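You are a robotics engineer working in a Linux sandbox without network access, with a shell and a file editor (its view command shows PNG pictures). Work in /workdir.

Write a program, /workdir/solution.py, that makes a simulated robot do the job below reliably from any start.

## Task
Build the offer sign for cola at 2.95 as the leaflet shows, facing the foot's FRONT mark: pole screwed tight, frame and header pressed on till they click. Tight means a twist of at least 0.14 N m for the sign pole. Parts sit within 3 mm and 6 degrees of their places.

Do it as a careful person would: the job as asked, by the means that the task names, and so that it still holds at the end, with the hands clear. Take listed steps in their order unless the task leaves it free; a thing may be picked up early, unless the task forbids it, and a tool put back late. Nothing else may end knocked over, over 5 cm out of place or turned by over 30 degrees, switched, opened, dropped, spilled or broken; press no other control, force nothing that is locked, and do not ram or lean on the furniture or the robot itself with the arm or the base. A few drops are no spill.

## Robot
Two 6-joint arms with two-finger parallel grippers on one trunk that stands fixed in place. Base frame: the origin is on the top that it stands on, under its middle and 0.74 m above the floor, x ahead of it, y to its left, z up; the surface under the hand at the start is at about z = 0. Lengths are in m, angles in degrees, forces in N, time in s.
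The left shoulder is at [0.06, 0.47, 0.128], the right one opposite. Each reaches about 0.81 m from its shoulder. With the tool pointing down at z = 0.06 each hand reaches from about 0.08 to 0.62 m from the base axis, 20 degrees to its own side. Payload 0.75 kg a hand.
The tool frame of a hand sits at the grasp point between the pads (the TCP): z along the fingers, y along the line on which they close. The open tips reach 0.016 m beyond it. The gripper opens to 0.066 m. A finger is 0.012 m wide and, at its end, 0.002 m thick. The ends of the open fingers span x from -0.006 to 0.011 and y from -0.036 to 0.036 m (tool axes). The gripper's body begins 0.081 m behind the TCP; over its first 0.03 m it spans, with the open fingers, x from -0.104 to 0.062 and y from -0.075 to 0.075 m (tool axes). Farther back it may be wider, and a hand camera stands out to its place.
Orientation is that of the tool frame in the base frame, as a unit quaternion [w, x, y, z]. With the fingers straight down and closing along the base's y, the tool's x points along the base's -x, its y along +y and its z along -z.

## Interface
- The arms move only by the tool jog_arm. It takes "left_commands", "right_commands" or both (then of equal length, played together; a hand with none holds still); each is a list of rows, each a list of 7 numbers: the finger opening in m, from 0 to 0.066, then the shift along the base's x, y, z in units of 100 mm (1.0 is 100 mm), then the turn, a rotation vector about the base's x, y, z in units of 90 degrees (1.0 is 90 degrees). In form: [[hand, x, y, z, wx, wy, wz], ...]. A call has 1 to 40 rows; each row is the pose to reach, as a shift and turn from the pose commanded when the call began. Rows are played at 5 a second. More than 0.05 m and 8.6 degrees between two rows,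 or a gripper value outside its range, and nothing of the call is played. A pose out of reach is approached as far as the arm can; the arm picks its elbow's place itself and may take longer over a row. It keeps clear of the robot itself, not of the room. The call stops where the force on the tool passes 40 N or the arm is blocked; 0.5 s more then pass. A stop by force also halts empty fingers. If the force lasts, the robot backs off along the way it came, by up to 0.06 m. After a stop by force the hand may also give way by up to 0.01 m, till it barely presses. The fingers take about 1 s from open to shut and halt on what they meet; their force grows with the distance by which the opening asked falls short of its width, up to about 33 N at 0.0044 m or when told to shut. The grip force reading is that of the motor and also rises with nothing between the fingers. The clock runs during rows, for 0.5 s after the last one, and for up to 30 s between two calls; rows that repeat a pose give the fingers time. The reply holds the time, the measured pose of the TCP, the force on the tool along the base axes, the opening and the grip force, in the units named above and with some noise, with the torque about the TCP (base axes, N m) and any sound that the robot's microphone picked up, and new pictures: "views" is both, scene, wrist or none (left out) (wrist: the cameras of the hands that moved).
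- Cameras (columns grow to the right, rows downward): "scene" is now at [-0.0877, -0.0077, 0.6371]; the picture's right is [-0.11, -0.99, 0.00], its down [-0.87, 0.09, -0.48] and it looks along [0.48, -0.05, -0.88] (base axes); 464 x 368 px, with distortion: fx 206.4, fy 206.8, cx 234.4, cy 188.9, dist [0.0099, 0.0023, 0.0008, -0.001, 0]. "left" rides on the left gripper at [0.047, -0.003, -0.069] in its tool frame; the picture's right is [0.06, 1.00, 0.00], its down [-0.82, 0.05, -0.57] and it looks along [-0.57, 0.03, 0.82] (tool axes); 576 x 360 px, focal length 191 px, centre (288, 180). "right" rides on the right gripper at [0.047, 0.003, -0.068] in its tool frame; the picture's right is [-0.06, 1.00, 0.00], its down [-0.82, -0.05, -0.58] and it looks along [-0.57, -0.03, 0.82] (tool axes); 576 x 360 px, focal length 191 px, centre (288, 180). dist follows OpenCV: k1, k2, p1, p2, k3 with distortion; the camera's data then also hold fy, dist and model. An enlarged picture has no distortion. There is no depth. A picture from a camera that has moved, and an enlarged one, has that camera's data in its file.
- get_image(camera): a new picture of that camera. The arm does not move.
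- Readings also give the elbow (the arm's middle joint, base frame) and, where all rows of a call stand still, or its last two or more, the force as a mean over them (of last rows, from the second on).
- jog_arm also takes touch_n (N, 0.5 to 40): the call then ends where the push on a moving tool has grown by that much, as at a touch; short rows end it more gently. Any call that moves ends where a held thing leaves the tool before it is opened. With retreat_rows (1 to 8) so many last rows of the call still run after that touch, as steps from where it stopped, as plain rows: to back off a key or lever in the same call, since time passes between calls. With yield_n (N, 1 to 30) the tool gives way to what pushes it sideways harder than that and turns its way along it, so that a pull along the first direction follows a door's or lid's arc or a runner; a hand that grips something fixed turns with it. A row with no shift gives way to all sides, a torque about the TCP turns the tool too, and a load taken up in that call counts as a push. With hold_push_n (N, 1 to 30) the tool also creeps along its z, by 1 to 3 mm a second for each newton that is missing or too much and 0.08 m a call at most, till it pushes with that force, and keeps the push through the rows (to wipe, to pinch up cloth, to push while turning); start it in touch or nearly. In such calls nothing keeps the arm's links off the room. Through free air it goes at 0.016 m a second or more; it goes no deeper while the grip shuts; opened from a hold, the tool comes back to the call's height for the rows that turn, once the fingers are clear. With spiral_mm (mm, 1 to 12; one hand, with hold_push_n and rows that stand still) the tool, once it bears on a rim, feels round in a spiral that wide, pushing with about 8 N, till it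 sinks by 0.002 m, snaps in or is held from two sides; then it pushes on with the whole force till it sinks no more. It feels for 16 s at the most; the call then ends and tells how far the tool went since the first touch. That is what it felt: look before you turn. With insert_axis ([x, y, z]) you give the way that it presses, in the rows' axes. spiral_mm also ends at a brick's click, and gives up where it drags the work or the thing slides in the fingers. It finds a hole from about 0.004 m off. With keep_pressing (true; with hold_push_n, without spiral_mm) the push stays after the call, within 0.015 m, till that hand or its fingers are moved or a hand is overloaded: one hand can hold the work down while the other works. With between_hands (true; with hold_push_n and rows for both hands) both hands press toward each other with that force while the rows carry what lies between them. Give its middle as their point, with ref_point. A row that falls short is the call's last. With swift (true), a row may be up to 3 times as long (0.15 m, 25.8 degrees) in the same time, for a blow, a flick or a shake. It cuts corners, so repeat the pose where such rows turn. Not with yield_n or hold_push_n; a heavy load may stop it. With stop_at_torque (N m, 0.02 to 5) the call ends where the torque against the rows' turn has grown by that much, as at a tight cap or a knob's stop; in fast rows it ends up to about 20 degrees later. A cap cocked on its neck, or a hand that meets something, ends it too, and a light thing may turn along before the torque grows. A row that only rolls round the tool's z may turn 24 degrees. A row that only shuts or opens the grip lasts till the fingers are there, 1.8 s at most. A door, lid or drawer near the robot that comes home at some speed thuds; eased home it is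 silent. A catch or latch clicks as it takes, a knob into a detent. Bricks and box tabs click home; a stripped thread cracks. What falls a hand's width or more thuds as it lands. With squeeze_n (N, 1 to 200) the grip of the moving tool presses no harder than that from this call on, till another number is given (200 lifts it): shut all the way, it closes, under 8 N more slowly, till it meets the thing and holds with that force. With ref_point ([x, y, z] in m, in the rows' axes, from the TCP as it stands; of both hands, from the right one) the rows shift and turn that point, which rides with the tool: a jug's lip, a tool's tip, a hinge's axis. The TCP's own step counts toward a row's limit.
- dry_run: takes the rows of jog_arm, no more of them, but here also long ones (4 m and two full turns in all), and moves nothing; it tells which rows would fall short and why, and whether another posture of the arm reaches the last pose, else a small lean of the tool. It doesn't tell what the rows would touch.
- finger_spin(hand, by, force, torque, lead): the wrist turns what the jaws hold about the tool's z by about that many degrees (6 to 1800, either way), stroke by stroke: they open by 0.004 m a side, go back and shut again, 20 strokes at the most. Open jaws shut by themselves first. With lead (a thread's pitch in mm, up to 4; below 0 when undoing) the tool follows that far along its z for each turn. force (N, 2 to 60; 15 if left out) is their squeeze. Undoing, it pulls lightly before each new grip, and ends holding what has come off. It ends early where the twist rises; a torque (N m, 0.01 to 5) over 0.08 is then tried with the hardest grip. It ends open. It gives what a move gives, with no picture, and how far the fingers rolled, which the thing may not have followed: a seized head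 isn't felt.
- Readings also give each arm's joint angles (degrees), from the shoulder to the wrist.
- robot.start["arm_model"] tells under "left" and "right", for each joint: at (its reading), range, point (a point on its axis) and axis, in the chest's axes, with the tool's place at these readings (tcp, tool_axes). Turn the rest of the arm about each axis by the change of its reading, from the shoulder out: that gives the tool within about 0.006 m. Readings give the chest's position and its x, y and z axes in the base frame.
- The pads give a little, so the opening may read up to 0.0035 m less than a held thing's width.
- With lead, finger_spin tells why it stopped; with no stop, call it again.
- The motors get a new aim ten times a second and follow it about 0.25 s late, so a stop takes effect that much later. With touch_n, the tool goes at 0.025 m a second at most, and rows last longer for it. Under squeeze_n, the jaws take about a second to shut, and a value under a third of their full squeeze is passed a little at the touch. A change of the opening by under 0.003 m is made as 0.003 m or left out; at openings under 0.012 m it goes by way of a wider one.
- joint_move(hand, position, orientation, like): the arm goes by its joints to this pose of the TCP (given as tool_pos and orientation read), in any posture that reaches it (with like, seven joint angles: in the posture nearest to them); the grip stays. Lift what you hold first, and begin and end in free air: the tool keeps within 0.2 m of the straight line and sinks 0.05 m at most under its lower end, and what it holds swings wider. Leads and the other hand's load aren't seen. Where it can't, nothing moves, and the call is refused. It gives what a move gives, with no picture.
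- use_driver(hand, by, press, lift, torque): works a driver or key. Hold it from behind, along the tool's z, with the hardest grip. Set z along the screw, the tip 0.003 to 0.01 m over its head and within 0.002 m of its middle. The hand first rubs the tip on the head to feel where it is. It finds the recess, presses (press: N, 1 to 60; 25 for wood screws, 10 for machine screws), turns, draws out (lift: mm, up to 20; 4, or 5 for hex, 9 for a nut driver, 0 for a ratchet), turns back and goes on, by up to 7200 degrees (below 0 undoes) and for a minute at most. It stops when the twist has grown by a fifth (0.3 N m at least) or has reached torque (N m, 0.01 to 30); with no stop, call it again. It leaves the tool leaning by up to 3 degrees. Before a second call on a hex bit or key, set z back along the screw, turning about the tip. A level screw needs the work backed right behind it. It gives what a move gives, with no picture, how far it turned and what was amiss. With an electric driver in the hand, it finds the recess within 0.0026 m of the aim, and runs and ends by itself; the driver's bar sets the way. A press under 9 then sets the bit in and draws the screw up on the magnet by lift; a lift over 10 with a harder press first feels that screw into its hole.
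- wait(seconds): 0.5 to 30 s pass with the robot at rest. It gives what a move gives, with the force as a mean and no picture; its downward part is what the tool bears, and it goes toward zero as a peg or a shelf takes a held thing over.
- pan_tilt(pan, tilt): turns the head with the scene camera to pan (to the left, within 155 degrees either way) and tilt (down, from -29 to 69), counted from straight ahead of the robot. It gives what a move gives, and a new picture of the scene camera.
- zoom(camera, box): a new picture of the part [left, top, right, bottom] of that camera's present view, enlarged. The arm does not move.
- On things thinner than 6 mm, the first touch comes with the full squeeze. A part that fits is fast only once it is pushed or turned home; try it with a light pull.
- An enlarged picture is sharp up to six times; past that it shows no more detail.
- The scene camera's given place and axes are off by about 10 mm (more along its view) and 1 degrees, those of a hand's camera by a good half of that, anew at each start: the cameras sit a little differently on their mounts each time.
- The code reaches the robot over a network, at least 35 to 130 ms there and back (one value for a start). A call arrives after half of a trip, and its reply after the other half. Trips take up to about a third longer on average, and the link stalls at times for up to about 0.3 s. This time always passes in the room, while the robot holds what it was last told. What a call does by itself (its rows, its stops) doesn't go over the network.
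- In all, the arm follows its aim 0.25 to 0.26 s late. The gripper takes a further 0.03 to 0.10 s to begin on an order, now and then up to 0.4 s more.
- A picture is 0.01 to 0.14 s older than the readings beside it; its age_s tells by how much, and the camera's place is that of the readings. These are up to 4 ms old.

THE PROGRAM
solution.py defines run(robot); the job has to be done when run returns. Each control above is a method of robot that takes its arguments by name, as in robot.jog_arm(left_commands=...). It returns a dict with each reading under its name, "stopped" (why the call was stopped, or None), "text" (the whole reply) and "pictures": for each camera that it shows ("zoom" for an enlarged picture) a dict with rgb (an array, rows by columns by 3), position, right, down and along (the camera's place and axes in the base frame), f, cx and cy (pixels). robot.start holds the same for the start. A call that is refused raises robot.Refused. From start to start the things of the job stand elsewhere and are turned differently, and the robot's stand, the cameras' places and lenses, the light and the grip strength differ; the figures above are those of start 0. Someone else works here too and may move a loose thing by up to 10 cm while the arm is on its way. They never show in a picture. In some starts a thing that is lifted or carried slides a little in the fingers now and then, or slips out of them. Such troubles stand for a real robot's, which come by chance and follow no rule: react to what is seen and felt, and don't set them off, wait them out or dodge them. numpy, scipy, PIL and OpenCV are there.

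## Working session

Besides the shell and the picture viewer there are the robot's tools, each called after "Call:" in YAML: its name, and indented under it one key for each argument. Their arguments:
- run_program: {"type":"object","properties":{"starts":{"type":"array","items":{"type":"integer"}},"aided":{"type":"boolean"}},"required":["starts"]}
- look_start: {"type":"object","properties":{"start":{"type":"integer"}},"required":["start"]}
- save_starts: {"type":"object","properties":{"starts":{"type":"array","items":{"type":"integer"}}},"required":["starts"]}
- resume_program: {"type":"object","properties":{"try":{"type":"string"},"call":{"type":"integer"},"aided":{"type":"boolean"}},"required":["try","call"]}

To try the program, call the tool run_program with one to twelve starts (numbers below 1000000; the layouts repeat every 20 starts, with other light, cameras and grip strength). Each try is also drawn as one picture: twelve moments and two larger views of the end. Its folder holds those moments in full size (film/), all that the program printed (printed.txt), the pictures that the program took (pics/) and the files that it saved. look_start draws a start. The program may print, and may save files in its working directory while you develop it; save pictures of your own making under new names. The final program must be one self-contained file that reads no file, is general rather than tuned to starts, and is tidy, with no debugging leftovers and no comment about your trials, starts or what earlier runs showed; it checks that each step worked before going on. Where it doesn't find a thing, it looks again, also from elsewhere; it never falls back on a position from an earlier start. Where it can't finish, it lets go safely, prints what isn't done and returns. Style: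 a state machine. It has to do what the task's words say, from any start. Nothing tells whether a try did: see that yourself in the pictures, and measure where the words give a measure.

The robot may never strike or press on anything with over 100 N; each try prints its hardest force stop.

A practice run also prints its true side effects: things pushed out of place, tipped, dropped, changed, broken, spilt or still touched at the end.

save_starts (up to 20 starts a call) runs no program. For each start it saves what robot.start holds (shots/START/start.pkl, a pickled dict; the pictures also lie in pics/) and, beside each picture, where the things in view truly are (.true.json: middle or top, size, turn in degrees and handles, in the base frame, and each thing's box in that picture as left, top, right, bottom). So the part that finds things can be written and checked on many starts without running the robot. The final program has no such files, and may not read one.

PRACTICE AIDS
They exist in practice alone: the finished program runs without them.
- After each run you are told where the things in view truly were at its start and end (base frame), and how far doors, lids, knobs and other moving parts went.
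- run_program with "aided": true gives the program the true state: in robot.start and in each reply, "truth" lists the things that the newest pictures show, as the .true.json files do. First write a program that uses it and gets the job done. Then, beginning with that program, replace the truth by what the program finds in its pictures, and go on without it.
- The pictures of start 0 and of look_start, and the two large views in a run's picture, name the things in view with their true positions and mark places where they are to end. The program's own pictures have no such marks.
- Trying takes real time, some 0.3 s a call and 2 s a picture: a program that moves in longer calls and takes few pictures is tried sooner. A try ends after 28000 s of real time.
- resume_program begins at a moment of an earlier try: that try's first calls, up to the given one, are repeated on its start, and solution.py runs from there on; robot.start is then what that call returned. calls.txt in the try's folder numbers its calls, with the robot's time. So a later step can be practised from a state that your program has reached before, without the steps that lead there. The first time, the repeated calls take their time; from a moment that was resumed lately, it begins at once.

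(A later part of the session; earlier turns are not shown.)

View /workdir/pics/m.png

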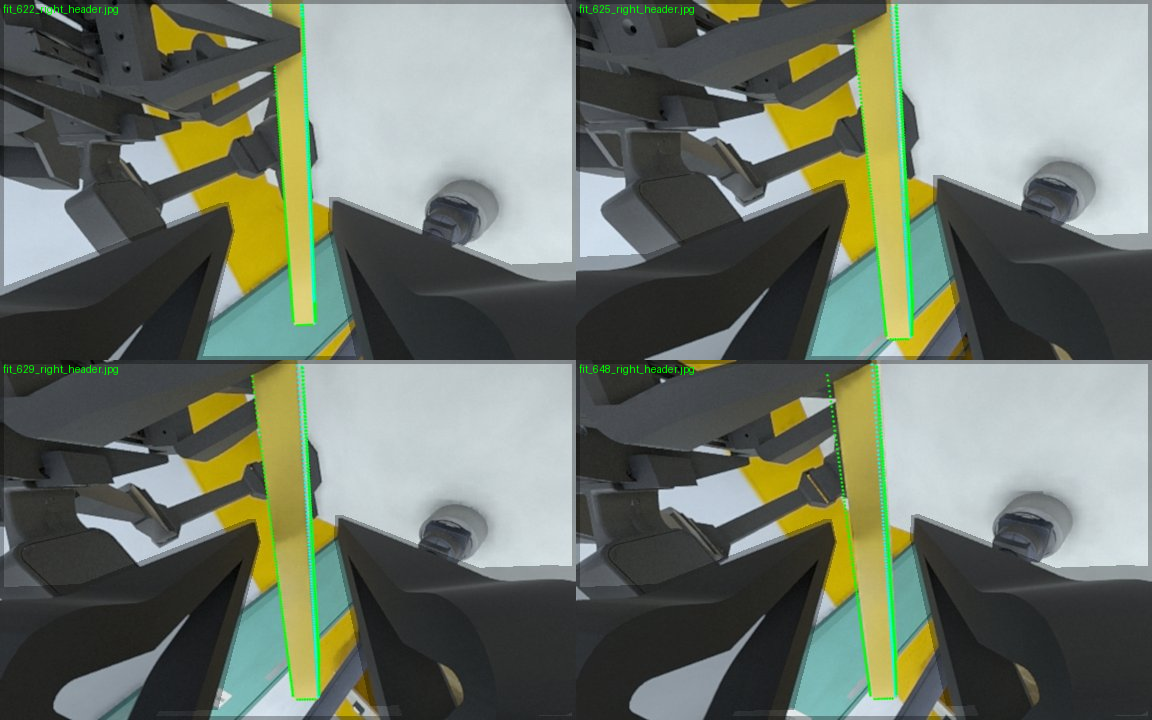

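```bash
cd /workdir && wc -l src/*.py && cat src/a_geom.py src/b_shapes.py
```

```text
   91 src/a_geom.py
  201 src/b_shapes.py
  193 src/c_vision.py
   45 src/d_arm.py
  100 src/e_world.py
  115 src/f_space.py
  286 src/g_cell.py
  170 src/h_survey.py
  210 src/i_plan.py
  356 src/j_job.py
 1767 total
import functools
import itertools
from collections import namedtuple

import cv2
import numpy as np
from scipy.spatial import ConvexHull
from scipy.spatial.transform import Rotation

MM = 0.001
DEG = np.pi / 180
HANDS = ("left", "right")
OTHER = {"left": "right", "right": "left"}
DOWN = np.diag([-1.0, 1.0, -1.0])
X, Y, Z = np.eye(3)
RANDOM = np.random.default_rng(0)


# ---------------------------------------------------------------- geometry

def unit(v):
    v = np.asarray(v, float)
    return v / np.maximum(np.linalg.norm(v, axis=-1, keepdims=True), 1e-12)


def rot(v):
    return Rotation.from_rotvec(v).as_matrix()


def rotvec(R):
    return Rotation.from_matrix(R).as_rotvec()


def turn(axis, angle):
    """Rotation matrices about one coordinate axis; angle in radians, one or many."""
    c, s = np.cos(angle), np.sin(angle)
    i, j = (axis + 1) % 3, (axis + 2) % 3
    R = np.zeros(np.shape(angle) + (3, 3))
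    R[..., axis, axis] = 1
    R[..., i, i], R[..., j, j], R[..., j, i], R[..., i, j] = c, c, s, -s
    return R


def rx(degrees):
    return turn(0, degrees * DEG)


def ry(degrees):
    return turn(1, degrees * DEG)


def rz(degrees):
    return turn(2, degrees * DEG)


def pose(p=(0, 0, 0), R=np.eye(3)):
    T = np.eye(4)
    T[:3, :3], T[:3, 3] = R, p
    return T


def at(x=0, y=0, z=0, R=np.eye(3)):
    """A pose given in millimetres."""
    return pose(np.array([x, y, z]) * MM, R)


def inv(T):
    return pose(-T[:3, :3].T @ T[:3, 3], T[:3, :3].T)


def apply(T, points):
    """Points carried by one pose, or by each of many."""
    return np.asarray(points) @ np.swapaxes(T[..., :3, :3], -1, -2) + (T[:3, 3] if T.ndim == 2 else T[:, None, :3, 3])


def offset(T, origin):
    """Shift and rotation vector, in the parent's axes, that take origin to T."""
    return np.r_[T[:3, 3] - origin[:3, 3], rotvec(T[:3, :3] @ origin[:3, :3].T)]


def moved(T, step):
    return pose(T[:3, 3] + step[:3], rot(step[3:]) @ T[:3, :3])


def yaw_of(T):
    return np.arctan2(T[1, 0], T[0, 0]) / DEG


def spread(x, y, z, wx, wy, wz):
    """Standard deviations of a pose, given in millimetres and degrees."""
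    return np.array([x * MM, y * MM, z * MM, wx * DEG, wy * DEG, wz * DEG])


# ---------------------------------------------------------------- models of the parts

CREASE, STEP, OUTLINE, MARK = range(4)
DARK = (-1 / 3, -1 / 3, -1 / 3)


class Shape:
    """A solid of boxes (x0 x1 y0 y1 z0 z1 rounding) and upright cylinders (r z0 z1), in mm.

    Wires are further edges (from, to, outward, kind). The tint is the colour direction in
    which the part differs from its background. The hull is what collisions are tested on.
    """

    def __init__(self, boxes=(), cylinders=(), wires=(), tint=None, hull=None, prints=()):
        boxes = np.array(boxes, float).reshape(-1, 7) * MM
        self.lo, self.hi, self.rounding = boxes[:, 0:6:2], boxes[:, 1:6:2], boxes[:, 6]
        self.cylinders = np.array(cylinders, float).reshape(-1, 3) * MM
        self.wires, self.tint, self.prints, self.samples = wires, tint, prints, {}
        posts = [(-r, r, -r, r, z0, z1) for r, z0, z1 in self.cylinders]
        hull = [*boxes[:, :6], *posts] if hull is None else np.array(hull) * MM
        self.hull = np.reshape(hull, (-1, 3, 2))
        self.corners = np.array([c for box in self.hull for c in itertools.product(*box)] + [np.array(wire[1]) * MM for wire in wires]
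                                + [np.array(wire[0]) * MM for wire in wires])

    def first_hit(self, eye, points):
        """Where the rays from the eye (0) through the points (1) first meet the solid."""
        rays = points - eye
        rays = np.where(np.abs(rays) < 1e-9, 1e-9, rays)
        spans = []
        for lo, hi, r in zip(self.lo, self.hi, self.rounding):
            a, b = (lo + 0.3 * r - eye) / rays, (hi - 0.3 * r - eye) / rays
            spans.append((np.minimum(a, b).max(1), np.maximum(a, b).min(1)))
        for r, z0, z1 in self.cylinders + np.array([-0.1, 0.1, -0.1]) * MM:
            square, along = (rays[:, :2] ** 2).sum(1), rays[:, :2] @ eye[:2]
            root = np.sqrt(np.maximum(along ** 2 - square * (eye[:2] @ eye[:2] - r * r), 0))
            a, b = (z0 - eye[2]) / rays[:, 2], (z1 - eye[2]) / rays[:, 2]
            spans.append((np.maximum((-along - root) / square, np.minimum(a, b)),
                          np.minimum((-along + root) / square, np.maximum(a, b))))
        hit = np.full(len(points), np.inf)
        for enter, leave in spans:
            hit = np.where((enter < leave) & (enter > 0), np.minimum(hit, enter), hit)
        return hit

    def ridges(self, step):
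        """Points on the edges where two faces meet: place, direction, both normals, rounding."""
        if step not in self.samples:
            rows, axes = [np.zeros((0, 13))], np.eye(3)
            for lo, hi, r in zip(self.lo, self.hi, self.rounding):
                for a, si, sj in itertools.product(range(3), (-1, 1), (-1, 1)):
                    n1, n2, length = si * axes[(a + 1) % 3], sj * axes[(a + 2) % 3], hi[a] - lo[a] - 2 * r
                    middle = (lo + hi) / 2 + (n1 + n2) * ((hi - lo) / 2 - r)
                    rows.append([[*(middle + axes[a] * length * (f - 0.5)), *axes[a], *n1, *n2, r]
                                 for f in fractions(length / step)])
            for r, z0, z1 in self.cylinders:
                angles = 2 * np.pi * fractions(max(12, 2 * np.pi * r / step))
                rows.append([[r * c, r * s, z, -s, c, 0, c, s, 0, 0, 0, up, 0]
                             for c, s in zip(np.cos(angles), np.sin(angles)) for z, up in ((z0, -1), (z1, 1))])
            self.samples[step] = np.split(np.vstack(rows), [3, 6, 9, 12], axis=1)
        return self.samples[step]

    def edges(self, eye, step):
        """The edge points that the eye sees: place, direction, outward direction and kind."""
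        points, along, n1, n2, r = self.ridges(step)
        sight = unit(eye - points)
        faces = ((sight * n1).sum(1) > 0).astype(int) + ((sight * n2).sum(1) > 0)
        out = unit(np.cross(along, sight))
        out *= np.sign((out * (n1 + n2)).sum(1))[:, None]
        points = points + r * np.where(faces[:, None] == 2, unit(n1 + n2), out)
        found = [[a[faces > 0] for a in (points, along, out, np.where(faces == 2, CREASE, STEP))]]
        lines = [(np.array(a) * MM, np.array(b) * MM, o, kind) for a, b, o, kind in self.wires]
        for (r, z0, z1), side in itertools.product(self.cylinders, (-1, 1)):
            if np.hypot(*eye[:2]) > r:
                o = turn(2, np.arctan2(eye[1], eye[0]) + side * np.arccos(r / np.hypot(*eye[:2])))[:, 0]
                lines.append((o * r + [0, 0, z0], o * r + [0, 0, z1], o, STEP))
        for a, b, o, kind in lines:
            f = fractions(max(2, np.linalg.norm(b - a) / step))[:, None]
            found.append([a + f * (b - a), unit(b - a) + 0 * f, unit(o) + 0 * f, np.full(len(f), kind)])
        points, along, out, kind = (np.concatenate(a) for a in zip(*found))
        seen = self.first_hit(eye, points) > 1 - 0.8 * MM / np.linalg.norm(points - eye, axis=1)
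        points, along, out, kind = (a[seen] for a in (points, along, out, kind))
        free = np.isinf(self.first_hit(eye, points + out * 0.8 * MM))
        return points, along, out, np.where((kind == STEP) & free, OUTLINE, kind)


class Convex:
    """The convex solid round some points."""

    def __init__(self, points):
        self.planes = ConvexHull(points).equations

    def first_hit(self, eye, points):
        slope = (points - eye) @ self.planes[:, :3].T + 1e-12
        crossing = -(self.planes @ np.r_[eye, 1]) / slope
        enter, leave = np.where(slope < 0, crossing, 0).max(1), np.where(slope > 0, crossing, np.inf).min(1)
        return np.where(enter < leave, enter, np.inf)


class Print:
    """A pattern, from light (.) to dark (#), on a face whose pose has x to the right and z up. An exact one serves to measure by."""

    def __init__(self, T, width, height, rows, exact=False):
        ink = np.array([[".-+#".index(c) for c in row] for row in rows.split()], float)
        x, z = np.meshgrid((fractions(ink.shape[1]) - 0.5) * width, (0.5 - fractions(len(ink))) * height)
        self.points, self.normal = apply(T, np.stack([x, 0 * x, z], -1).reshape(-1, 3) * MM), -T[:3, 1]
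        self.cell, self.ink, self.exact = min(width / ink.shape[1], height / len(ink)) * MM, ink.ravel(), exact


def fractions(count):
    count = max(1, round(count))
    return (np.arange(count) + 0.5) / count


def label(x, y0, y1, z):
    """The four edges of a bright label on a dark top."""
    return [((-x, y0, z), (x, y0, z), (0, -1, 0), MARK), ((-x, y1, z), (x, y1, z), (0, 1, 0), MARK),
            ((-x, y0, z), (-x, y1, z), (-1, 0, 0), MARK), ((x, y0, z), (x, y1, z), (1, 0, 0), MARK)]


def fingers(width):
    """The outline of both fingertips as the hand's own camera sees it, in the tool frame."""
    wires = []
    for side in (-1, 1):
        for a, b, out in (((7, 0, 16), (-1.4, 0, 16), (0, -1, 0.5)),
                          ((7.8 + 0.6, 2.7, 13), (7.8 + 4.3, 11.1, -6), (1, 1, 1)),
                          ((-2.2 - 1.4, 0.35, 12), (-2.2 - 12.4, 3.4, -19), (-1, -1, 0))):
            a, b = ((np.array(p) + [0, width / MM / 2, 0]) * [1, side, 1] for p in (a, b))
            wires.append((a, b, np.array(out) * [1, side, 1], OUTLINE))
    return Shape(wires=wires, tint=DARK)


OFFER = """
..............................................................
.+#+#+-###+-##++-###+-#--###--#-.....+###-+##+-###-+##+-####-.
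.+#----#-+#-#+..+#-+#+#--#+#--#+....-#+-#-+#-.-#+..+#..-#++#-.
..+#+.-####-###-+#-..-#-+#-#+-#+....-#+-#-+##+-###-+##+-####..
.-+-#+-#+-.-#+..+#-+#+#-+#+#+-#+....-#+-#-+#..-#+..+#-.-#++#-.
.+#+#++#-..-##+-+#+##+#++#+##-#+--..-#++#-+#..-#+..+#+--#++#-.
..-+-.---...-+--.-+---+---.---+++-...-++-.--...+-..-++------..
"""
DIGITS = """
...---.. ........ ..----.. .------. ........
..####+. ..+##+-. .-#+++-. .+#####. ..+##+..
.+#..+#. .+#--#+. .+#..... .....#+. .-#--++.
.....+#. ..-..+#. .+#-+-.. ....+#.. .+#..+#.
....+#-. ...-+#-. .+####+. ....#-.. .+#-.+#-
...+#-.. ...+##-. .--..+#. ...+#... .-##+##-
..+#-... .....+#- ..-..+#- ..-#+... ..----#-
.+#+---. -##-.+#- .##--##- ..-#---- --+-.+#.
-+#####- -+####+- --####-- --+#---- --####--
-------- ---+++-- -------- -------- ---++---
"""
STEPS = """
.----------.................
.-----------................
--...---....--+....--+...-+.
.....---...----...----...-+-
..............-......-+-....
..........-...-###++.-#-....
.-++--....+...-+####.-++++-.
.#####+...-........-.--++++.
....--.-+++++-...-..........
........-----..++++-..++++-.
.................--....---..
-------+-...--.......------.
.-.....-...-..-++---........
...---..++---.+##+++-.......
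.+++++-.----+.+##+++-.++++-.
.++++++.-+---.-++###--++++-.
.---+++.-++++....-...-####+.
..---.....-....##+#+..----..
.-++++-.-++++..---+-........
--.---.....--..............-
"""

# Parts have x along their length, their front toward -y, and their origin under their middle.
NUMBERS = ("two", "three", "five", "seven", "nine")
TILES = ("cola", "tea", *NUMBERS)
WEBS = ((-102, -93.9), (-26.7, -21.7), (11.5, 22.5), (55.7, 60.7), (93.9, 102))
POSTS = ((-101.5, -94.5, -2, 2, 62, 85), (94.5, 101.5, -2, 2, 62, 85))
SHAPES = {
    "leaflet": Shape(hull=[(-210, 210, 11.2 * i, 193, 0, 22.1 * (i + 1)) for i in range(12)],
                     prints=[Print(at(R=rx(-27)) @ at(z=150), 420, 300, STEPS)]),
    "foot": Shape([(-80, 80, -50, 50, 2, 14, 2.8)], [(16.6, 14, 18), (3.75, 18, 30.5)], label(30.35, -44.5, -28.05, 14.3), DARK,
                  prints=[Print(at(0, -33, 14.3, rx(-90)), 60, 24, "### ... ...")]),
    "holder": Shape([(-85, 85, -75, 75, 0, 22, 0)], tint=(0.7, 0.1, -0.8)),
    "frame": Shape([(-102, 102, -12, 12, 0, 18, 0), (-102, 102, 2.5, 6, 18, 62, 0.8), *[(*p, 0.8) for p in POSTS],
                    *[(a, b, -2.4, 2.5, 18, 62, 0.8) for a, b in WEBS],
                    *[(max(a - 2.7, -102), min(b + 2.7, 102), -5.6, -2.4, 18, 62, 0.8) for a, b in WEBS]],
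                   tint=(1, -1.25, 0.25), hull=[(-102, 102, -12, 12, 0, 18), (-102, 102, -6, 6, 18, 62), *POSTS],
                   prints=[Print(at(17, -5.6, 33.5), 21, 21, "### #.# ###")]),
    "header": Shape([(-106, 106, -8, 8, 0, 9, 0), (-106, 106, -8, 8, 7, 38, 1.8)], tint=(0.5, 0.5, -1), hull=[(-106, 106, -8, 8, 0, 38)],
                    prints=[Print(at(0, -8, 23.9), 123.7, 27.3, OFFER, True), Print(at(0, 8, 23.9, rz(180)), 123.7, 27.3, OFFER, True),
                            Print(at(R=rx(90)), 180, 15, "...... ###### ......")]),
    "pole": Shape(cylinders=[(14.5, 0, 18), (11, 18, 61.8), (3.6, 61.8, 72.8), (2.6, 72.8, 74)]),
    "cola": Shape([(-33, 33, -2, 2, 0, 66, 0)]),
    "tea": Shape([(-33, 33, -2, 2, 0, 66, 0)]),
    **{name: Shape([(-16, 16, -2, 2, 0, 66, 0)], prints=[Print(at(0, -2, 27), 24, 30, " ".join(DIGITS.split()[i::5]))])
       for i, name in enumerate(NUMBERS)},
}
```

```bash
cd /workdir && cat src/c_vision.py
```

```text
# ---------------------------------------------------------------- fitting models to pictures

def read_camera(picture):
    U, _, Vt = np.linalg.svd(np.array([picture["right"], picture["down"], picture["along"]], float).T)
    return pose(picture["position"], U @ Vt)


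class View:
    """A picture without distortion, with its camera's pose and the things that block its sight."""

    def __init__(self, picture, T, blockers=()):
        self.rgb, self.T, self.blockers = picture["rgb"], T, blockers
        self.f, self.centre = picture["f"], np.array([picture["cx"], picture["cy"]]) - 0.5
        self.image = cv2.GaussianBlur(self.rgb.astype(np.float32), (0, 0), 0.7)
        self.mask = np.zeros(self.rgb.shape[:2], np.uint8)
        self.mask[4:-4, 4:-4] = 1

    def project(self, points):
        Q = (points - self.T[:3, 3]) @ self.T[:3, :3]
        return Q[..., :2] / np.maximum(Q[..., 2:], 1e-3) * self.f + self.centre, Q[..., 2]

    def shows(self, uv):
        height, width = self.mask.shape
        return self.mask[np.clip(uv[..., 1], 0, height - 1).astype(int), np.clip(uv[..., 0], 0, width - 1).astype(int)] > 0

    def ground(self, uv, height):
        """Where the rays through these pixels meet a level plane."""
        rays = np.c_[(uv - self.centre) / self.f, np.ones(len(uv))] @ self.T[:3, :3].T
        return self.T[:3, 3] + rays * (height - self.T[2, 3]) / np.minimum(rays[:, 2:], -0.05)

    def sees(self, points):
        """Which of these points lie in the picture and behind no other thing."""
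        uv, depth = self.project(points)
        seen = (depth > 0.02) & self.shows(uv)
        for other, T in self.blockers:
            seen[seen] = other.first_hit(apply(inv(T), self.T[:3, 3]), apply(inv(T), points[seen])) > 0.995
        return seen

    def shades(self, design, points):
        """The picture's brightness at these points, blurred to the fineness of a print."""
        uv, depth = self.project(points)
        green = cv2.GaussianBlur(self.image[..., 1], (0, 0), 0.3 * design.cell * self.f / max(np.median(depth), 0.05))
        return cv2.remap(green, uv.astype(np.float32), None, cv2.INTER_LINEAR, borderMode=cv2.BORDER_REPLICATE)

    def likeness(self, design, poses, cells=slice(None)):
        """How well (-1 to 1) the picture shows a print, or some of its cells, for each of many poses of its part."""
        values, ink = self.shades(design, apply(np.array(poses), design.points[cells])), design.ink[cells]
        values -= values.mean(1, keepdims=True)
        return values @ unit(ink.mean() - ink) / np.sqrt((values ** 2).sum(1) + 16 * len(ink))

    def prints(self, shape, T):
        """The shape's prints that show, each with its visible cells."""
        facing = [design for design in shape.prints if unit(apply(inv(T), self.T[:3, 3]) - design.points.mean(0)) @ design.normal > 0.25]
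        shown = [(design, self.sees(apply(T, design.points))) for design in facing]
        return [(design, cells) for design, cells in shown if cells.mean() > 0.6]

    def credit(self, shape, poses):
        """What the prints that show at the first of these poses speak for each of them, or against it."""
        return sum(((0.5 if design.exact else 0.3) * (self.likeness(design, poses, cells) - 0.35)
                    for design, cells in self.prints(shape, poses[0])), np.zeros(len(poses)))

    def derivative(self, T, points, normal):
        """How many pixels the points of a part move along these normals as its pose changes."""
        uv, depth = self.project(apply(T, points))
        gradient = np.c_[normal, -(normal * (uv - self.centre)).sum(1) / self.f] * (self.f / depth[:, None]) @ self.T[:3, :3].T
        return np.c_[gradient, np.cross(points @ T[:3, :3].T, gradient)]

    def cover(self, points):
        """Leaves out the part of the picture that these points enclose."""
        hull = cv2.convexHull(np.clip(self.project(points)[0], -1e4, 1e4).astype(np.int32))
        cv2.fillConvexPoly(self.mask, hull, 0)

    def outline(self, shape, T, step):
        """The shape's visible edge points: place, pixel, depth, outward normal, foreshortening, kind."""
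        points, along, out, kind = shape.edges(apply(inv(T), self.T[:3, 3]), step)
        uv, depth = self.project(apply(T, points))
        tangent, outward = (self.project(apply(T, points + d * 1e-4))[0] - uv for d in (along, out))
        length = np.linalg.norm(tangent, axis=1) * np.maximum(depth, 1e-3) / (1e-4 * self.f)
        normal = unit(tangent[:, ::-1] * [-1, 1])
        normal *= np.sign((normal * outward).sum(1))[:, None]
        seen = (length > 0.1) & self.sees(apply(T, points))
        return [a[seen] for a in (points, uv, depth, normal, np.minimum(length, 1), kind)]


def measure(view, shape, T, reach, step):
    """For each model edge point, how far off the nearest strong edge of the picture lies.

    Rows: the derivative by the pose (6), the distance and the search width in pixels,
    pixels per metre, the edge's strength (0 to 1), its foreshortening and its kind.
    """
    points, uv, depth, normal, length, kind = view.outline(shape, T, step)
    if not len(points):
        return np.zeros((0, 12))
    width = np.maximum(reach * view.f / depth, 1.5)
    half = int(min(2 * width.max() + 6, 60))
    s, profile = np.arange(-half, half + 1), 0
    for aside in (-2, 0, 2):
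        grid = (uv[:, None] + s[:, None] * normal[:, None] + aside * normal[:, None, ::-1] * [-1, 1]).astype(np.float32)
        profile = profile + cv2.remap(view.image, grid, None, cv2.INTER_LINEAR, borderMode=cv2.BORDER_REPLICATE) / 3
    slope = np.gradient(profile, axis=1)
    edge = np.linalg.norm(slope, axis=2) / np.sqrt(3)
    if shape.tint is not None:
        edge[kind == OUTLINE] = np.maximum(-slope[kind == OUTLINE] @ shape.tint, 0)
    edge[kind == MARK] = np.maximum(-slope[kind == MARK].mean(2), 0)
    middle = edge[:, 3:-3]
    peak = np.maximum(middle - np.minimum(edge[:, :-6], edge[:, 6:]), 0) * (middle >= edge[:, 2:-4]) * (middle > edge[:, 4:-2])
    power = peak ** 2 / (peak ** 2 + (1.5 if shape.tint is None else 3) ** 2)
    row, best = np.arange(len(peak)), (power * peak ** 0.25 * np.exp(-0.5 * (s[3:-3] / width[:, None]) ** 2)).argmax(1)
    a, b, c = (edge[row, best + i] for i in (2, 3, 4))
    distance = s[best + 3] + np.clip(0.5 * (a - c) / np.minimum(a - 2 * b + c, -1e-6), -0.5, 0.5)
    return np.c_[view.derivative(T, points, normal), distance, width, view.f / depth, power[row, best], length, kind]


def measure_print(view, design, cells, T):
    """Rows like those of edges: for each cell of a print, how far off the picture has its shade."""
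    points, ink = apply(T, design.points[cells]), design.ink[cells]
    scale = view.f / view.project(points)[1]
    here, right, left, down, up = view.shades(design, points + np.array([0 * X, X, -X, Y, -Y])[:, None] @ view.T[:3, :3].T / scale[:, None])
    slope = np.c_[right - left, down - up] / 2
    size, one = np.linalg.norm(slope, axis=1) + 1e-6, np.ones(len(ink))
    distance = (np.polyval(np.polyfit(ink, here, 1), ink) - here) / size
    strength = max(view.likeness(design, [T], cells)[0], 0) ** 2 * size ** 2 / (size ** 2 + np.mean(size ** 2))
    return np.c_[view.derivative(T, design.points[cells], unit(slope)), distance, design.cell * scale / 2, scale, strength, one, CREASE * one]


class Fit:
    """A shape's pose fitted to pictures under a prior, with its information and its quality."""

    def __init__(self, views, shape, T, expected, prior, reaches, step):
        self.T, self.quality, self.information = T, 0.0, np.zeros((6, 6))
        for reach in reaches:
            rows = np.vstack([measure(view, shape, self.T, reach, step) for view in views]
                             + [measure_print(views[0], design, cells, self.T) for design, cells in views[0].prints(shape, self.T) if design.exact])
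            J, (distance, width, scale, strength, length, kind) = rows[:, :6], rows[:, 6:].T
            main = (kind >= OUTLINE) | (shape.tint is None)
            if length[main].sum() < 6:
                self.quality = 0.0
                return
            weight = strength * length * np.where(main, 0.5, 0.15) / (1 + (0.3 * width) ** 2 + (0.2 * MM * scale) ** 2)
            pull, x = prior @ offset(self.T, expected), np.zeros(6)
            for softness in (1.2, 1.2, 0.6, 0.6, 0.6, 0.6, 0.6):
                w = weight / (1 + ((distance - J @ x) / (softness * width)) ** 2) ** 2
                self.information = J.T @ (J * w[:, None])
                x = np.linalg.solve(self.information + prior, J.T @ (w * distance) - pull)
            self.T = moved(self.T, x)
            match = strength / (1 + ((distance - J @ x) / (0.6 * width)) ** 4)
            self.quality = np.average(match[main], weights=length[main])
        self.quality += views[0].credit(shape, [self.T])[0]


def guesses(view, shape, T, covariance, step, count=3000, keep=6):
    """Of many poses drawn round T, those whose outline and prints agree best with the picture."""
    points, uv, _, normal, _, kind = view.outline(shape, T, step)
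    points, uv, normal, kind = (a[(kind >= OUTLINE) | (shape.tint is None)] for a in (points, uv, normal, np.maximum(kind, OUTLINE)))
    if len(points) < 6:
        return [T]
    steps = np.vstack([np.zeros(6), RANDOM.multivariate_normal(np.zeros(6), covariance, count)])
    poses = np.tile(T, (len(steps), 1, 1))
    poses[:, :3, :3], poses[:, :3, 3] = rot(steps[:, 3:]) @ T[:3, :3], T[:3, 3] + steps[:, :3]
    pixels = view.project(apply(poses, points))[0]
    u, v = (np.clip(pixels[..., i], 0, view.mask.shape[1 - i] - 1).astype(int) for i in (0, 1))
    blur = int(np.clip(np.median(np.linalg.norm(pixels - uv, axis=2)) / 8, 1, 6))
    sector = np.round(np.arctan2(normal[:, 1], normal[:, 0]) / (30 * DEG))
    score = np.zeros(u.shape, np.float32)
    for k in np.unique(kind):
        tint = shape.tint if k == OUTLINE else -np.array(DARK)
        gy, gx = np.gradient(view.image @ np.float32(DARK if tint is None else tint))
        size = np.hypot(gx, gy) + 1e-6
        for i in np.unique(sector[kind == k]):
            cosine = -(gx * np.cos(i * 30 * DEG) + gy * np.sin(i * 30 * DEG)) / size
            response = np.float32(((np.abs(cosine) if tint is None else cosine) > 0.92) * size ** 2 / (size ** 2 + 25))
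            response = cv2.GaussianBlur(cv2.dilate(response, np.ones((blur, blur))), (0, 0), blur)
            chosen = (sector == i) & (kind == k)
            score[:, chosen] = response[v[:, chosen], u[:, chosen]]
    total = np.where(view.mask[v, u] > 0, score, 0.15).mean(1) + view.credit(shape, poses)
    return [T, *poses[np.argsort(-total)[:keep]]]


def locate(views, shape, expected, covariance):
    """Finds a shape near its expected pose; the first view shows the most of it."""
    step = 2 * MM if len(shape.hull) and np.ptp(shape.corners, axis=0).max() > 0.1 else MM
    prior = np.linalg.inv(covariance)

    def merit(fit):
        return fit.quality - 0.004 * offset(fit.T, expected) @ prior @ offset(fit.T, expected)

    starts = guesses(views[0], shape, expected, covariance, 2 * step)
    rough = [Fit(views[:1], shape, T, expected, prior, np.array(reaches) * MM, 2 * step)
             for poses, reaches in ((starts[:3], (4, 3, 2, 1, 0.5)), (starts, (1.5, 1, 0.5))) for T in poses]
    return max((Fit(views, shape, fit.T, expected, prior, np.array([0.7, 0.5, 0.3]) * MM, step)
                for fit in sorted(rough, key=merit)[-2:]), key=merit)
```

```bash
cd /workdir && cat src/d_arm.py src/e_world.py src/f_space.py
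```

```text
# ---------------------------------------------------------------- the arms

SHOULDER = {"left": np.array([0.06, 0.47, 0.128]), "right": np.array([0.06, -0.47, 0.128])}
UPPER_ARM, FOREARM, HAND_LENGTH = np.array([0.06, 0, 0.3]), 0.3, 0.2
JOINT_RANGE = np.array([[-172, -100, 6, -172, 8, -172], [172, 68, 172, 172, 123, 172]]) * DEG


def links(hand, q):
    """Elbow, wrist and tool pose at joint angles q (one set or many)."""
    q = np.asarray(q)
    R = turn(2, q[..., 0]) @ turn(1, q[..., 1])
    elbow = SHOULDER[hand] + R @ UPPER_ARM
    R = R @ turn(1, q[..., 2])
    wrist = elbow + FOREARM * R[..., 2]
    T = np.zeros(q.shape[:-1] + (4, 4))
    T[..., :3, :3] = R @ turn(2, q[..., 3]) @ turn(1, q[..., 4]) @ turn(2, q[..., 5])
    T[..., :3, 3], T[..., 3, 3] = wrist + HAND_LENGTH * T[..., :3, 2], 1
    return elbow, wrist, T


def tool_at(hand, q):
    return links(hand, q)[2]


def joints_for(hand, T):
    """Joint angles for tool poses (one or many); a pose out of reach gives a stretched arm."""
    T = np.asarray(T)
    w = T[..., :3, 3] - HAND_LENGTH * T[..., :3, 2] - SHOULDER[hand]
    upper, bend = np.linalg.norm(UPPER_ARM), np.arctan2(UPPER_ARM[0], UPPER_ARM[2])
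    d, lean = np.linalg.norm(w, axis=-1), np.arctan2(np.hypot(w[..., 0], w[..., 1]), w[..., 2])
    first = lean - np.arccos(np.clip((upper ** 2 + d * d - FOREARM ** 2) / (2 * upper * d), -1, 1))
    second = lean + np.arccos(np.clip((FOREARM ** 2 + d * d - upper ** 2) / (2 * FOREARM * d), -1, 1))
    swing = np.arctan2(w[..., 1], w[..., 0])
    M = np.swapaxes(turn(2, swing) @ turn(1, second), -1, -2) @ T[..., :3, :3]
    return np.stack([swing, first - bend, second - first + bend, np.arctan2(M[..., 1, 2], M[..., 0, 2]),
                     np.arccos(np.clip(M[..., 2, 2], -1, 1)), np.arctan2(M[..., 2, 1], -M[..., 2, 0])], axis=-1)


def ease(q):
    """How far, in degrees, the joints stay inside their ranges, short of a stretched arm and of a wrist over the shoulder."""
    radius = (turn(1, q[..., 1]) @ UPPER_ARM)[..., 0] + FOREARM * np.sin(q[..., 1] + q[..., 2])
    limits = np.minimum(q - JOINT_RANGE[0], JOINT_RANGE[1] - q).min(-1)
    return np.min([limits, q[..., 2] - 26 * DEG, (radius - 0.07) / FOREARM], axis=0) / DEG


# ---------------------------------------------------------------- what the robot knows

class Thing:
    def __init__(self, shape, parent, reference, index):
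        self.shape, self.parent, self.reference, self.index = shape, parent, reference, index


class World:
    """A Kalman filter over the joints' zero errors, the cameras' mounts and the poses of the things.

    A thing's pose counts from its parent: the base (None), a hand or another thing.
    """

    def __init__(self):
        self.x, self.P, self.things, self.slots, self.joints = np.zeros(0), np.zeros((0, 0)), {}, {}, {}
        self.zero = {hand: self.grow(np.array([0.8, 0.8, 0.8, 2.5, 2.5, 3]) * DEG) for hand in HANDS}
        self.mount = {hand: self.grow(spread(5, 5, 5, 0.6, 0.6, 0.6)) for hand in HANDS}
        self.mount["scene"] = self.grow(spread(8, 8, 12, 1, 1, 1))

    def grow(self, sigma):
        self.x, self.P = np.r_[self.x, np.zeros(6)], np.pad(self.P, (0, 6))
        index = np.arange(len(self.x) - 6, len(self.x))
        self.P[index, index] = sigma ** 2
        return index

    def put(self, name, shape, parent, T, sigma):
        """Sets a thing down at T in its parent's frame, forgetting where it was."""
        if name not in self.slots:
            self.slots[name] = self.grow(sigma)
        index = self.slots[name]
        self.x[index], self.P[index], self.P[:, index] = 0, 0, 0
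        self.P[index, index] = sigma ** 2
        self.things[name] = Thing(shape, parent, T, index)

    def doubt(self, name, sigma):
        index = self.things[name].index
        self.P[index, index] += sigma ** 2

    def loosen(self, hand, angle):
        """The joints' errors change with the posture; angle is how far the arm moves."""
        self.P[self.zero[hand], self.zero[hand]] += (np.array([0.15, 0.2, 0.2, 0.5, 0.5, 0.3]) * DEG) ** 2 * min(angle, 1)

    def relative(self, name, x=None):
        """A thing's pose in its parent's frame. What a hand holds turns about the fingers."""
        thing = self.things[name]
        step = (self.x if x is None else x)[thing.index]
        return moved(np.eye(4), step) @ thing.reference if thing.parent in HANDS else moved(thing.reference, step)

    def place(self, name, x=None):
        """The true pose of a thing or of a hand's tool in the base frame."""
        x = self.x if x is None else x
        if name is None:
            return np.eye(4)
        if name in HANDS:
            return tool_at(name, self.joints[name] + x[self.zero[name]])
        return self.place(self.things[name].parent, x) @ self.relative(name, x)

    def lineage(self, name):
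        """The name and all that it rides on."""
        if name is None:
            return []
        return [name] + ([] if name in HANDS else self.lineage(self.things[name].parent))

    def riders(self, name):
        """All that rides on a thing or a hand."""
        direct = [other for other, thing in self.things.items() if thing.parent == name]
        return direct + [rider for other in direct for rider in self.riders(other)]

    def camera(self, camera, nominal, x=None):
        """A camera's true pose, from its nominal one in the tool frame (scene: in the base frame)."""
        error = moved(np.eye(4), (self.x if x is None else x)[self.mount[camera]])
        return self.place(camera if camera in HANDS else None, x) @ nominal @ error

    def expect(self, name, camera, nominal):
        """How the pose in which a camera sees a thing varies with the filter's state."""
        expected, eye = self.place(name), self.camera(camera, nominal)
        blocks = [self.zero[n] if n in HANDS else self.things[n].index for n in self.lineage(name)]
        J = np.zeros((6, len(self.x)))
        for i in np.unique(np.r_[(*blocks, self.mount[camera], self.zero.get(camera, []))]).astype(int):
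            x = self.x + 1e-6 * (np.arange(len(self.x)) == i)
            J[:, i] = offset(eye @ inv(self.camera(camera, nominal, x)) @ self.place(name, x), expected) / 1e-6
        slack = spread(0.15, 0.15, 0.15, 0.1, 0.1, 0.1) * (1 if camera in HANDS else 4)
        return J, J @ self.P @ J.T + np.diag(slack ** 2)

    def learn(self, name, J, covariance, fit, blur):
        """Takes in a fit that was made under this covariance; blur is the covariance of the fit's own errors."""
        prior, soften = np.linalg.inv(covariance), np.linalg.inv(np.eye(6) + fit.information @ blur)
        posterior, gain = np.linalg.inv(prior + soften @ fit.information), self.P @ J.T @ prior
        self.x = self.x + gain @ posterior @ soften @ (prior + fit.information) @ offset(fit.T, self.place(name))
        self.P = self.P - gain @ (covariance - posterior) @ gain.T
        self.P = (self.P + self.P.T) / 2

    def hand_to(self, name, parent, sigma):
        """Makes a thing ride on another parent from where it is."""
        self.put(name, self.things[name].shape, parent, inv(self.place(parent)) @ self.place(name), sigma)

    def carried(self, hand):
        return [name for name in self.riders(hand) if name in SHAPES]


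# ---------------------------------------------------------------- clearance and paths

PALM = np.array([(-30, 24, -76, 76, -104, -75), (20, 63, -14, 14, -92, -62),
                 (-118, -30, -33, 33, -145, -95), (-40, 28, -35, 35, -220, -100)]).reshape(-1, 3, 2) * MM
FINGER = np.array([(-5, 9.4, 0, 4.5, 8, 16), (-8, 11, 0, 8, 0, 8), (-11.4, 13, 0, 12.5, -10, 0),
                   (-16, 16, 0, 18, -22, -10), (-24, 24, 0, 24, -36, -22), (-32, 32, 0, 30, -75, -36)]).reshape(-1, 3, 2) * MM
FIXTURES = [(T, np.reshape(boxes, (-1, 3, 2)) * MM) for T, boxes in (
    (at(), [(-50, 62, -55, 55, 0, 20)]), (at(10, R=ry(-18)), [(-40, 32, -32, 32, 0, 400), (-40, 32, -32, 32, 400, 650)]),
    (at(), [(-250, 20, -90, 90, 560, 750)]),
    *((at(60, side * 470), [(-100, 102, -102, 102, 0, 10), (-185, 75, -72, 72, 0, 130)]) for side in (1, -1)))]
FINGER_SHADOWS = [np.array([(x, y, z) for z, xs, ys in levels for x in xs for y in ys]) * MM for levels in (
    ((16.5, (-3, 8.6), (-0.7, 2.4)), (-42, (-24, 20), (4.5, 28))), ((-36, (0, 21), (4.5, 34)), (-52, (0, 32), (5.5, 34))))]
LINK_RADIUS = 0.04


def skin(boxes, spacing):
    """Points on the surfaces of boxes."""
    points = []
    for box in boxes:
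        grid = np.array(list(itertools.product(*(np.linspace(a, b, int((b - a) / spacing) + 2) for a, b in box))))
        points.append(grid[np.isclose(grid[..., None], box).any((1, 2))])
    return np.vstack(points)


PALM_SKIN = skin(PALM, 0.02)
FINGER_SKIN = np.vstack([skin(FINGER[:3], 0.007), skin(FINGER[3:], 0.014)])


def finger_points(width, points=FINGER_SKIN):
    return np.vstack([(points + [0, width / 2, 0]) * [1, side, 1] for side in (-1, 1)])


def hand_points(width):
    return np.vstack([finger_points(width), PALM_SKIN])


def hand_boxes(width):
    finger = FINGER + np.array([0, width / 2, 0])[:, None]
    return np.vstack([PALM, finger, np.sort(finger * np.array([1, -1, 1])[:, None], axis=2)])


def arm_boxes(hand, q, width):
    """An arm as obstacles: pairs of a pose and the boxes in it."""
    elbow, wrist, T = links(hand, q)
    solids = [(T, hand_boxes(width))]
    for a, b in ((SHOULDER[hand], elbow), (elbow, wrist)):
        z = unit(b - a)
        y = np.array([-np.sin(q[0]), np.cos(q[0]), 0])
        box = np.array([[(0, 0), (0, 0), (0, np.linalg.norm(b - a))]]) + [-LINK_RADIUS, LINK_RADIUS]
        solids.append((pose(a, np.c_[np.cross(y, z), y, z]), box))
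    return solids


def gap(points, solids, far=0.06):
    """The least distance from each set of points to any of the solids, up to far."""
    least = np.full(points.shape[:-1], far)
    for T, boxes in solids:
        local = (points - T[:3, 3]) @ T[:3, :3]
        near = ((local > boxes[..., 0].min(0) - far) & (local < boxes[..., 1].max(0) + far)).all(-1)
        if near.any():
            beyond = np.maximum(boxes[..., 0] - local[near][:, None], local[near][:, None] - boxes[..., 1])
            distance = np.linalg.norm(np.maximum(beyond, 0), axis=2) + np.minimum(beyond.max(2), 0)
            least[near] = np.minimum(least[near], distance.min(1))
    return least.min(-1)


class Space:
    """The room that one arm, with given points on its tool, has among given solids."""

    def __init__(self, hand, points, solids):
        self.hand, self.points, self.solids = hand, points, solids

    def clearance(self, q, table=0.0):
        """For each set of joint angles, the least distance to a solid or to the table at this height."""
        q = np.reshape(q, (-1, 6))
        elbow, wrist, T = links(self.hand, q)
        points = apply(T, self.points)
        forearm = elbow[:, None] + np.linspace(0, 1, 8)[:, None] * (wrist - elbow)[:, None]
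        return np.min([gap(points, self.solids), points[..., 2].min(1) - table,
                       gap(forearm, self.solids, 0.1) - LINK_RADIUS], axis=0)

    def sweep(self, a, b):
        """Joint angles from a to b, so dense that no point of the hand jumps over 15 mm."""
        count = int(np.abs(b - a) @ [0.6, 0.6, 0.5, 0.25, 0.25, 0.15] / 0.015) + 2
        return np.linspace(a, b, count)

    def exits(self, q):
        """Postures by way of which the arm may leave or reach this one: lifted, drawn back or folded."""
        T = tool_at(self.hand, q)
        lifted = joints_for(self.hand, [at(z=z) @ T for z in (25, 50, 100, 180)] + [T @ at(z=-50)])
        return [exit_ for exit_ in (*lifted, np.r_[q[0], -25 * DEG, 95 * DEG, q[3:]]) if ease(exit_) > -5]

    def path(self, start, goal, margin=0.025):
        """Joint angles through which the arm passes freely from start to goal, or None."""
        tools, room = tool_at(self.hand, np.array([start, goal])), self.clearance([start, goal])
        least_ease = min(-5, ease(start) - 1, ease(goal) - 1)

        @functools.cache
        def free(a, b):
            q = self.sweep(np.array(a), np.array(b))
            away = np.linalg.norm(tool_at(self.hand, q)[:, None, :3, 3] - tools[:, :3, 3], axis=2)
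            need = np.minimum(np.minimum(room - MM, np.maximum(room - 0.01, 0.004)) + 0.1 * away, margin).min(1)
            return ease(q).min() > least_ease and all((self.clearance(q[i::6]) >= need[i::6]).all() for i in (0, 3, 1, 4, 2, 5) if i < len(q))

        ups, downs = self.exits(start), self.exits(goal)
        vias = (start + goal) / 2 + RANDOM.normal(0, 0.35, (150, 6))
        vias = vias[(ease(vias) > 10) & (np.abs(tool_at(self.hand, vias)[:, 2, 3] - 0.29) < 0.1)]
        vias = [q for q in vias[:30] if self.clearance(q)[0] > margin]
        routes = [np.array([start, *up, *via, *down, goal]) for up in [[], *zip(ups)] for down in [[], *zip(downs)] for via in [[], *zip(vias)]]
        for route in sorted(routes, key=lambda route: np.linalg.norm(np.diff(route, axis=0), axis=1).sum()):
            if all(free(tuple(a), tuple(b)) for a, b in zip(route, route[1:])):
                return route
        return None
```

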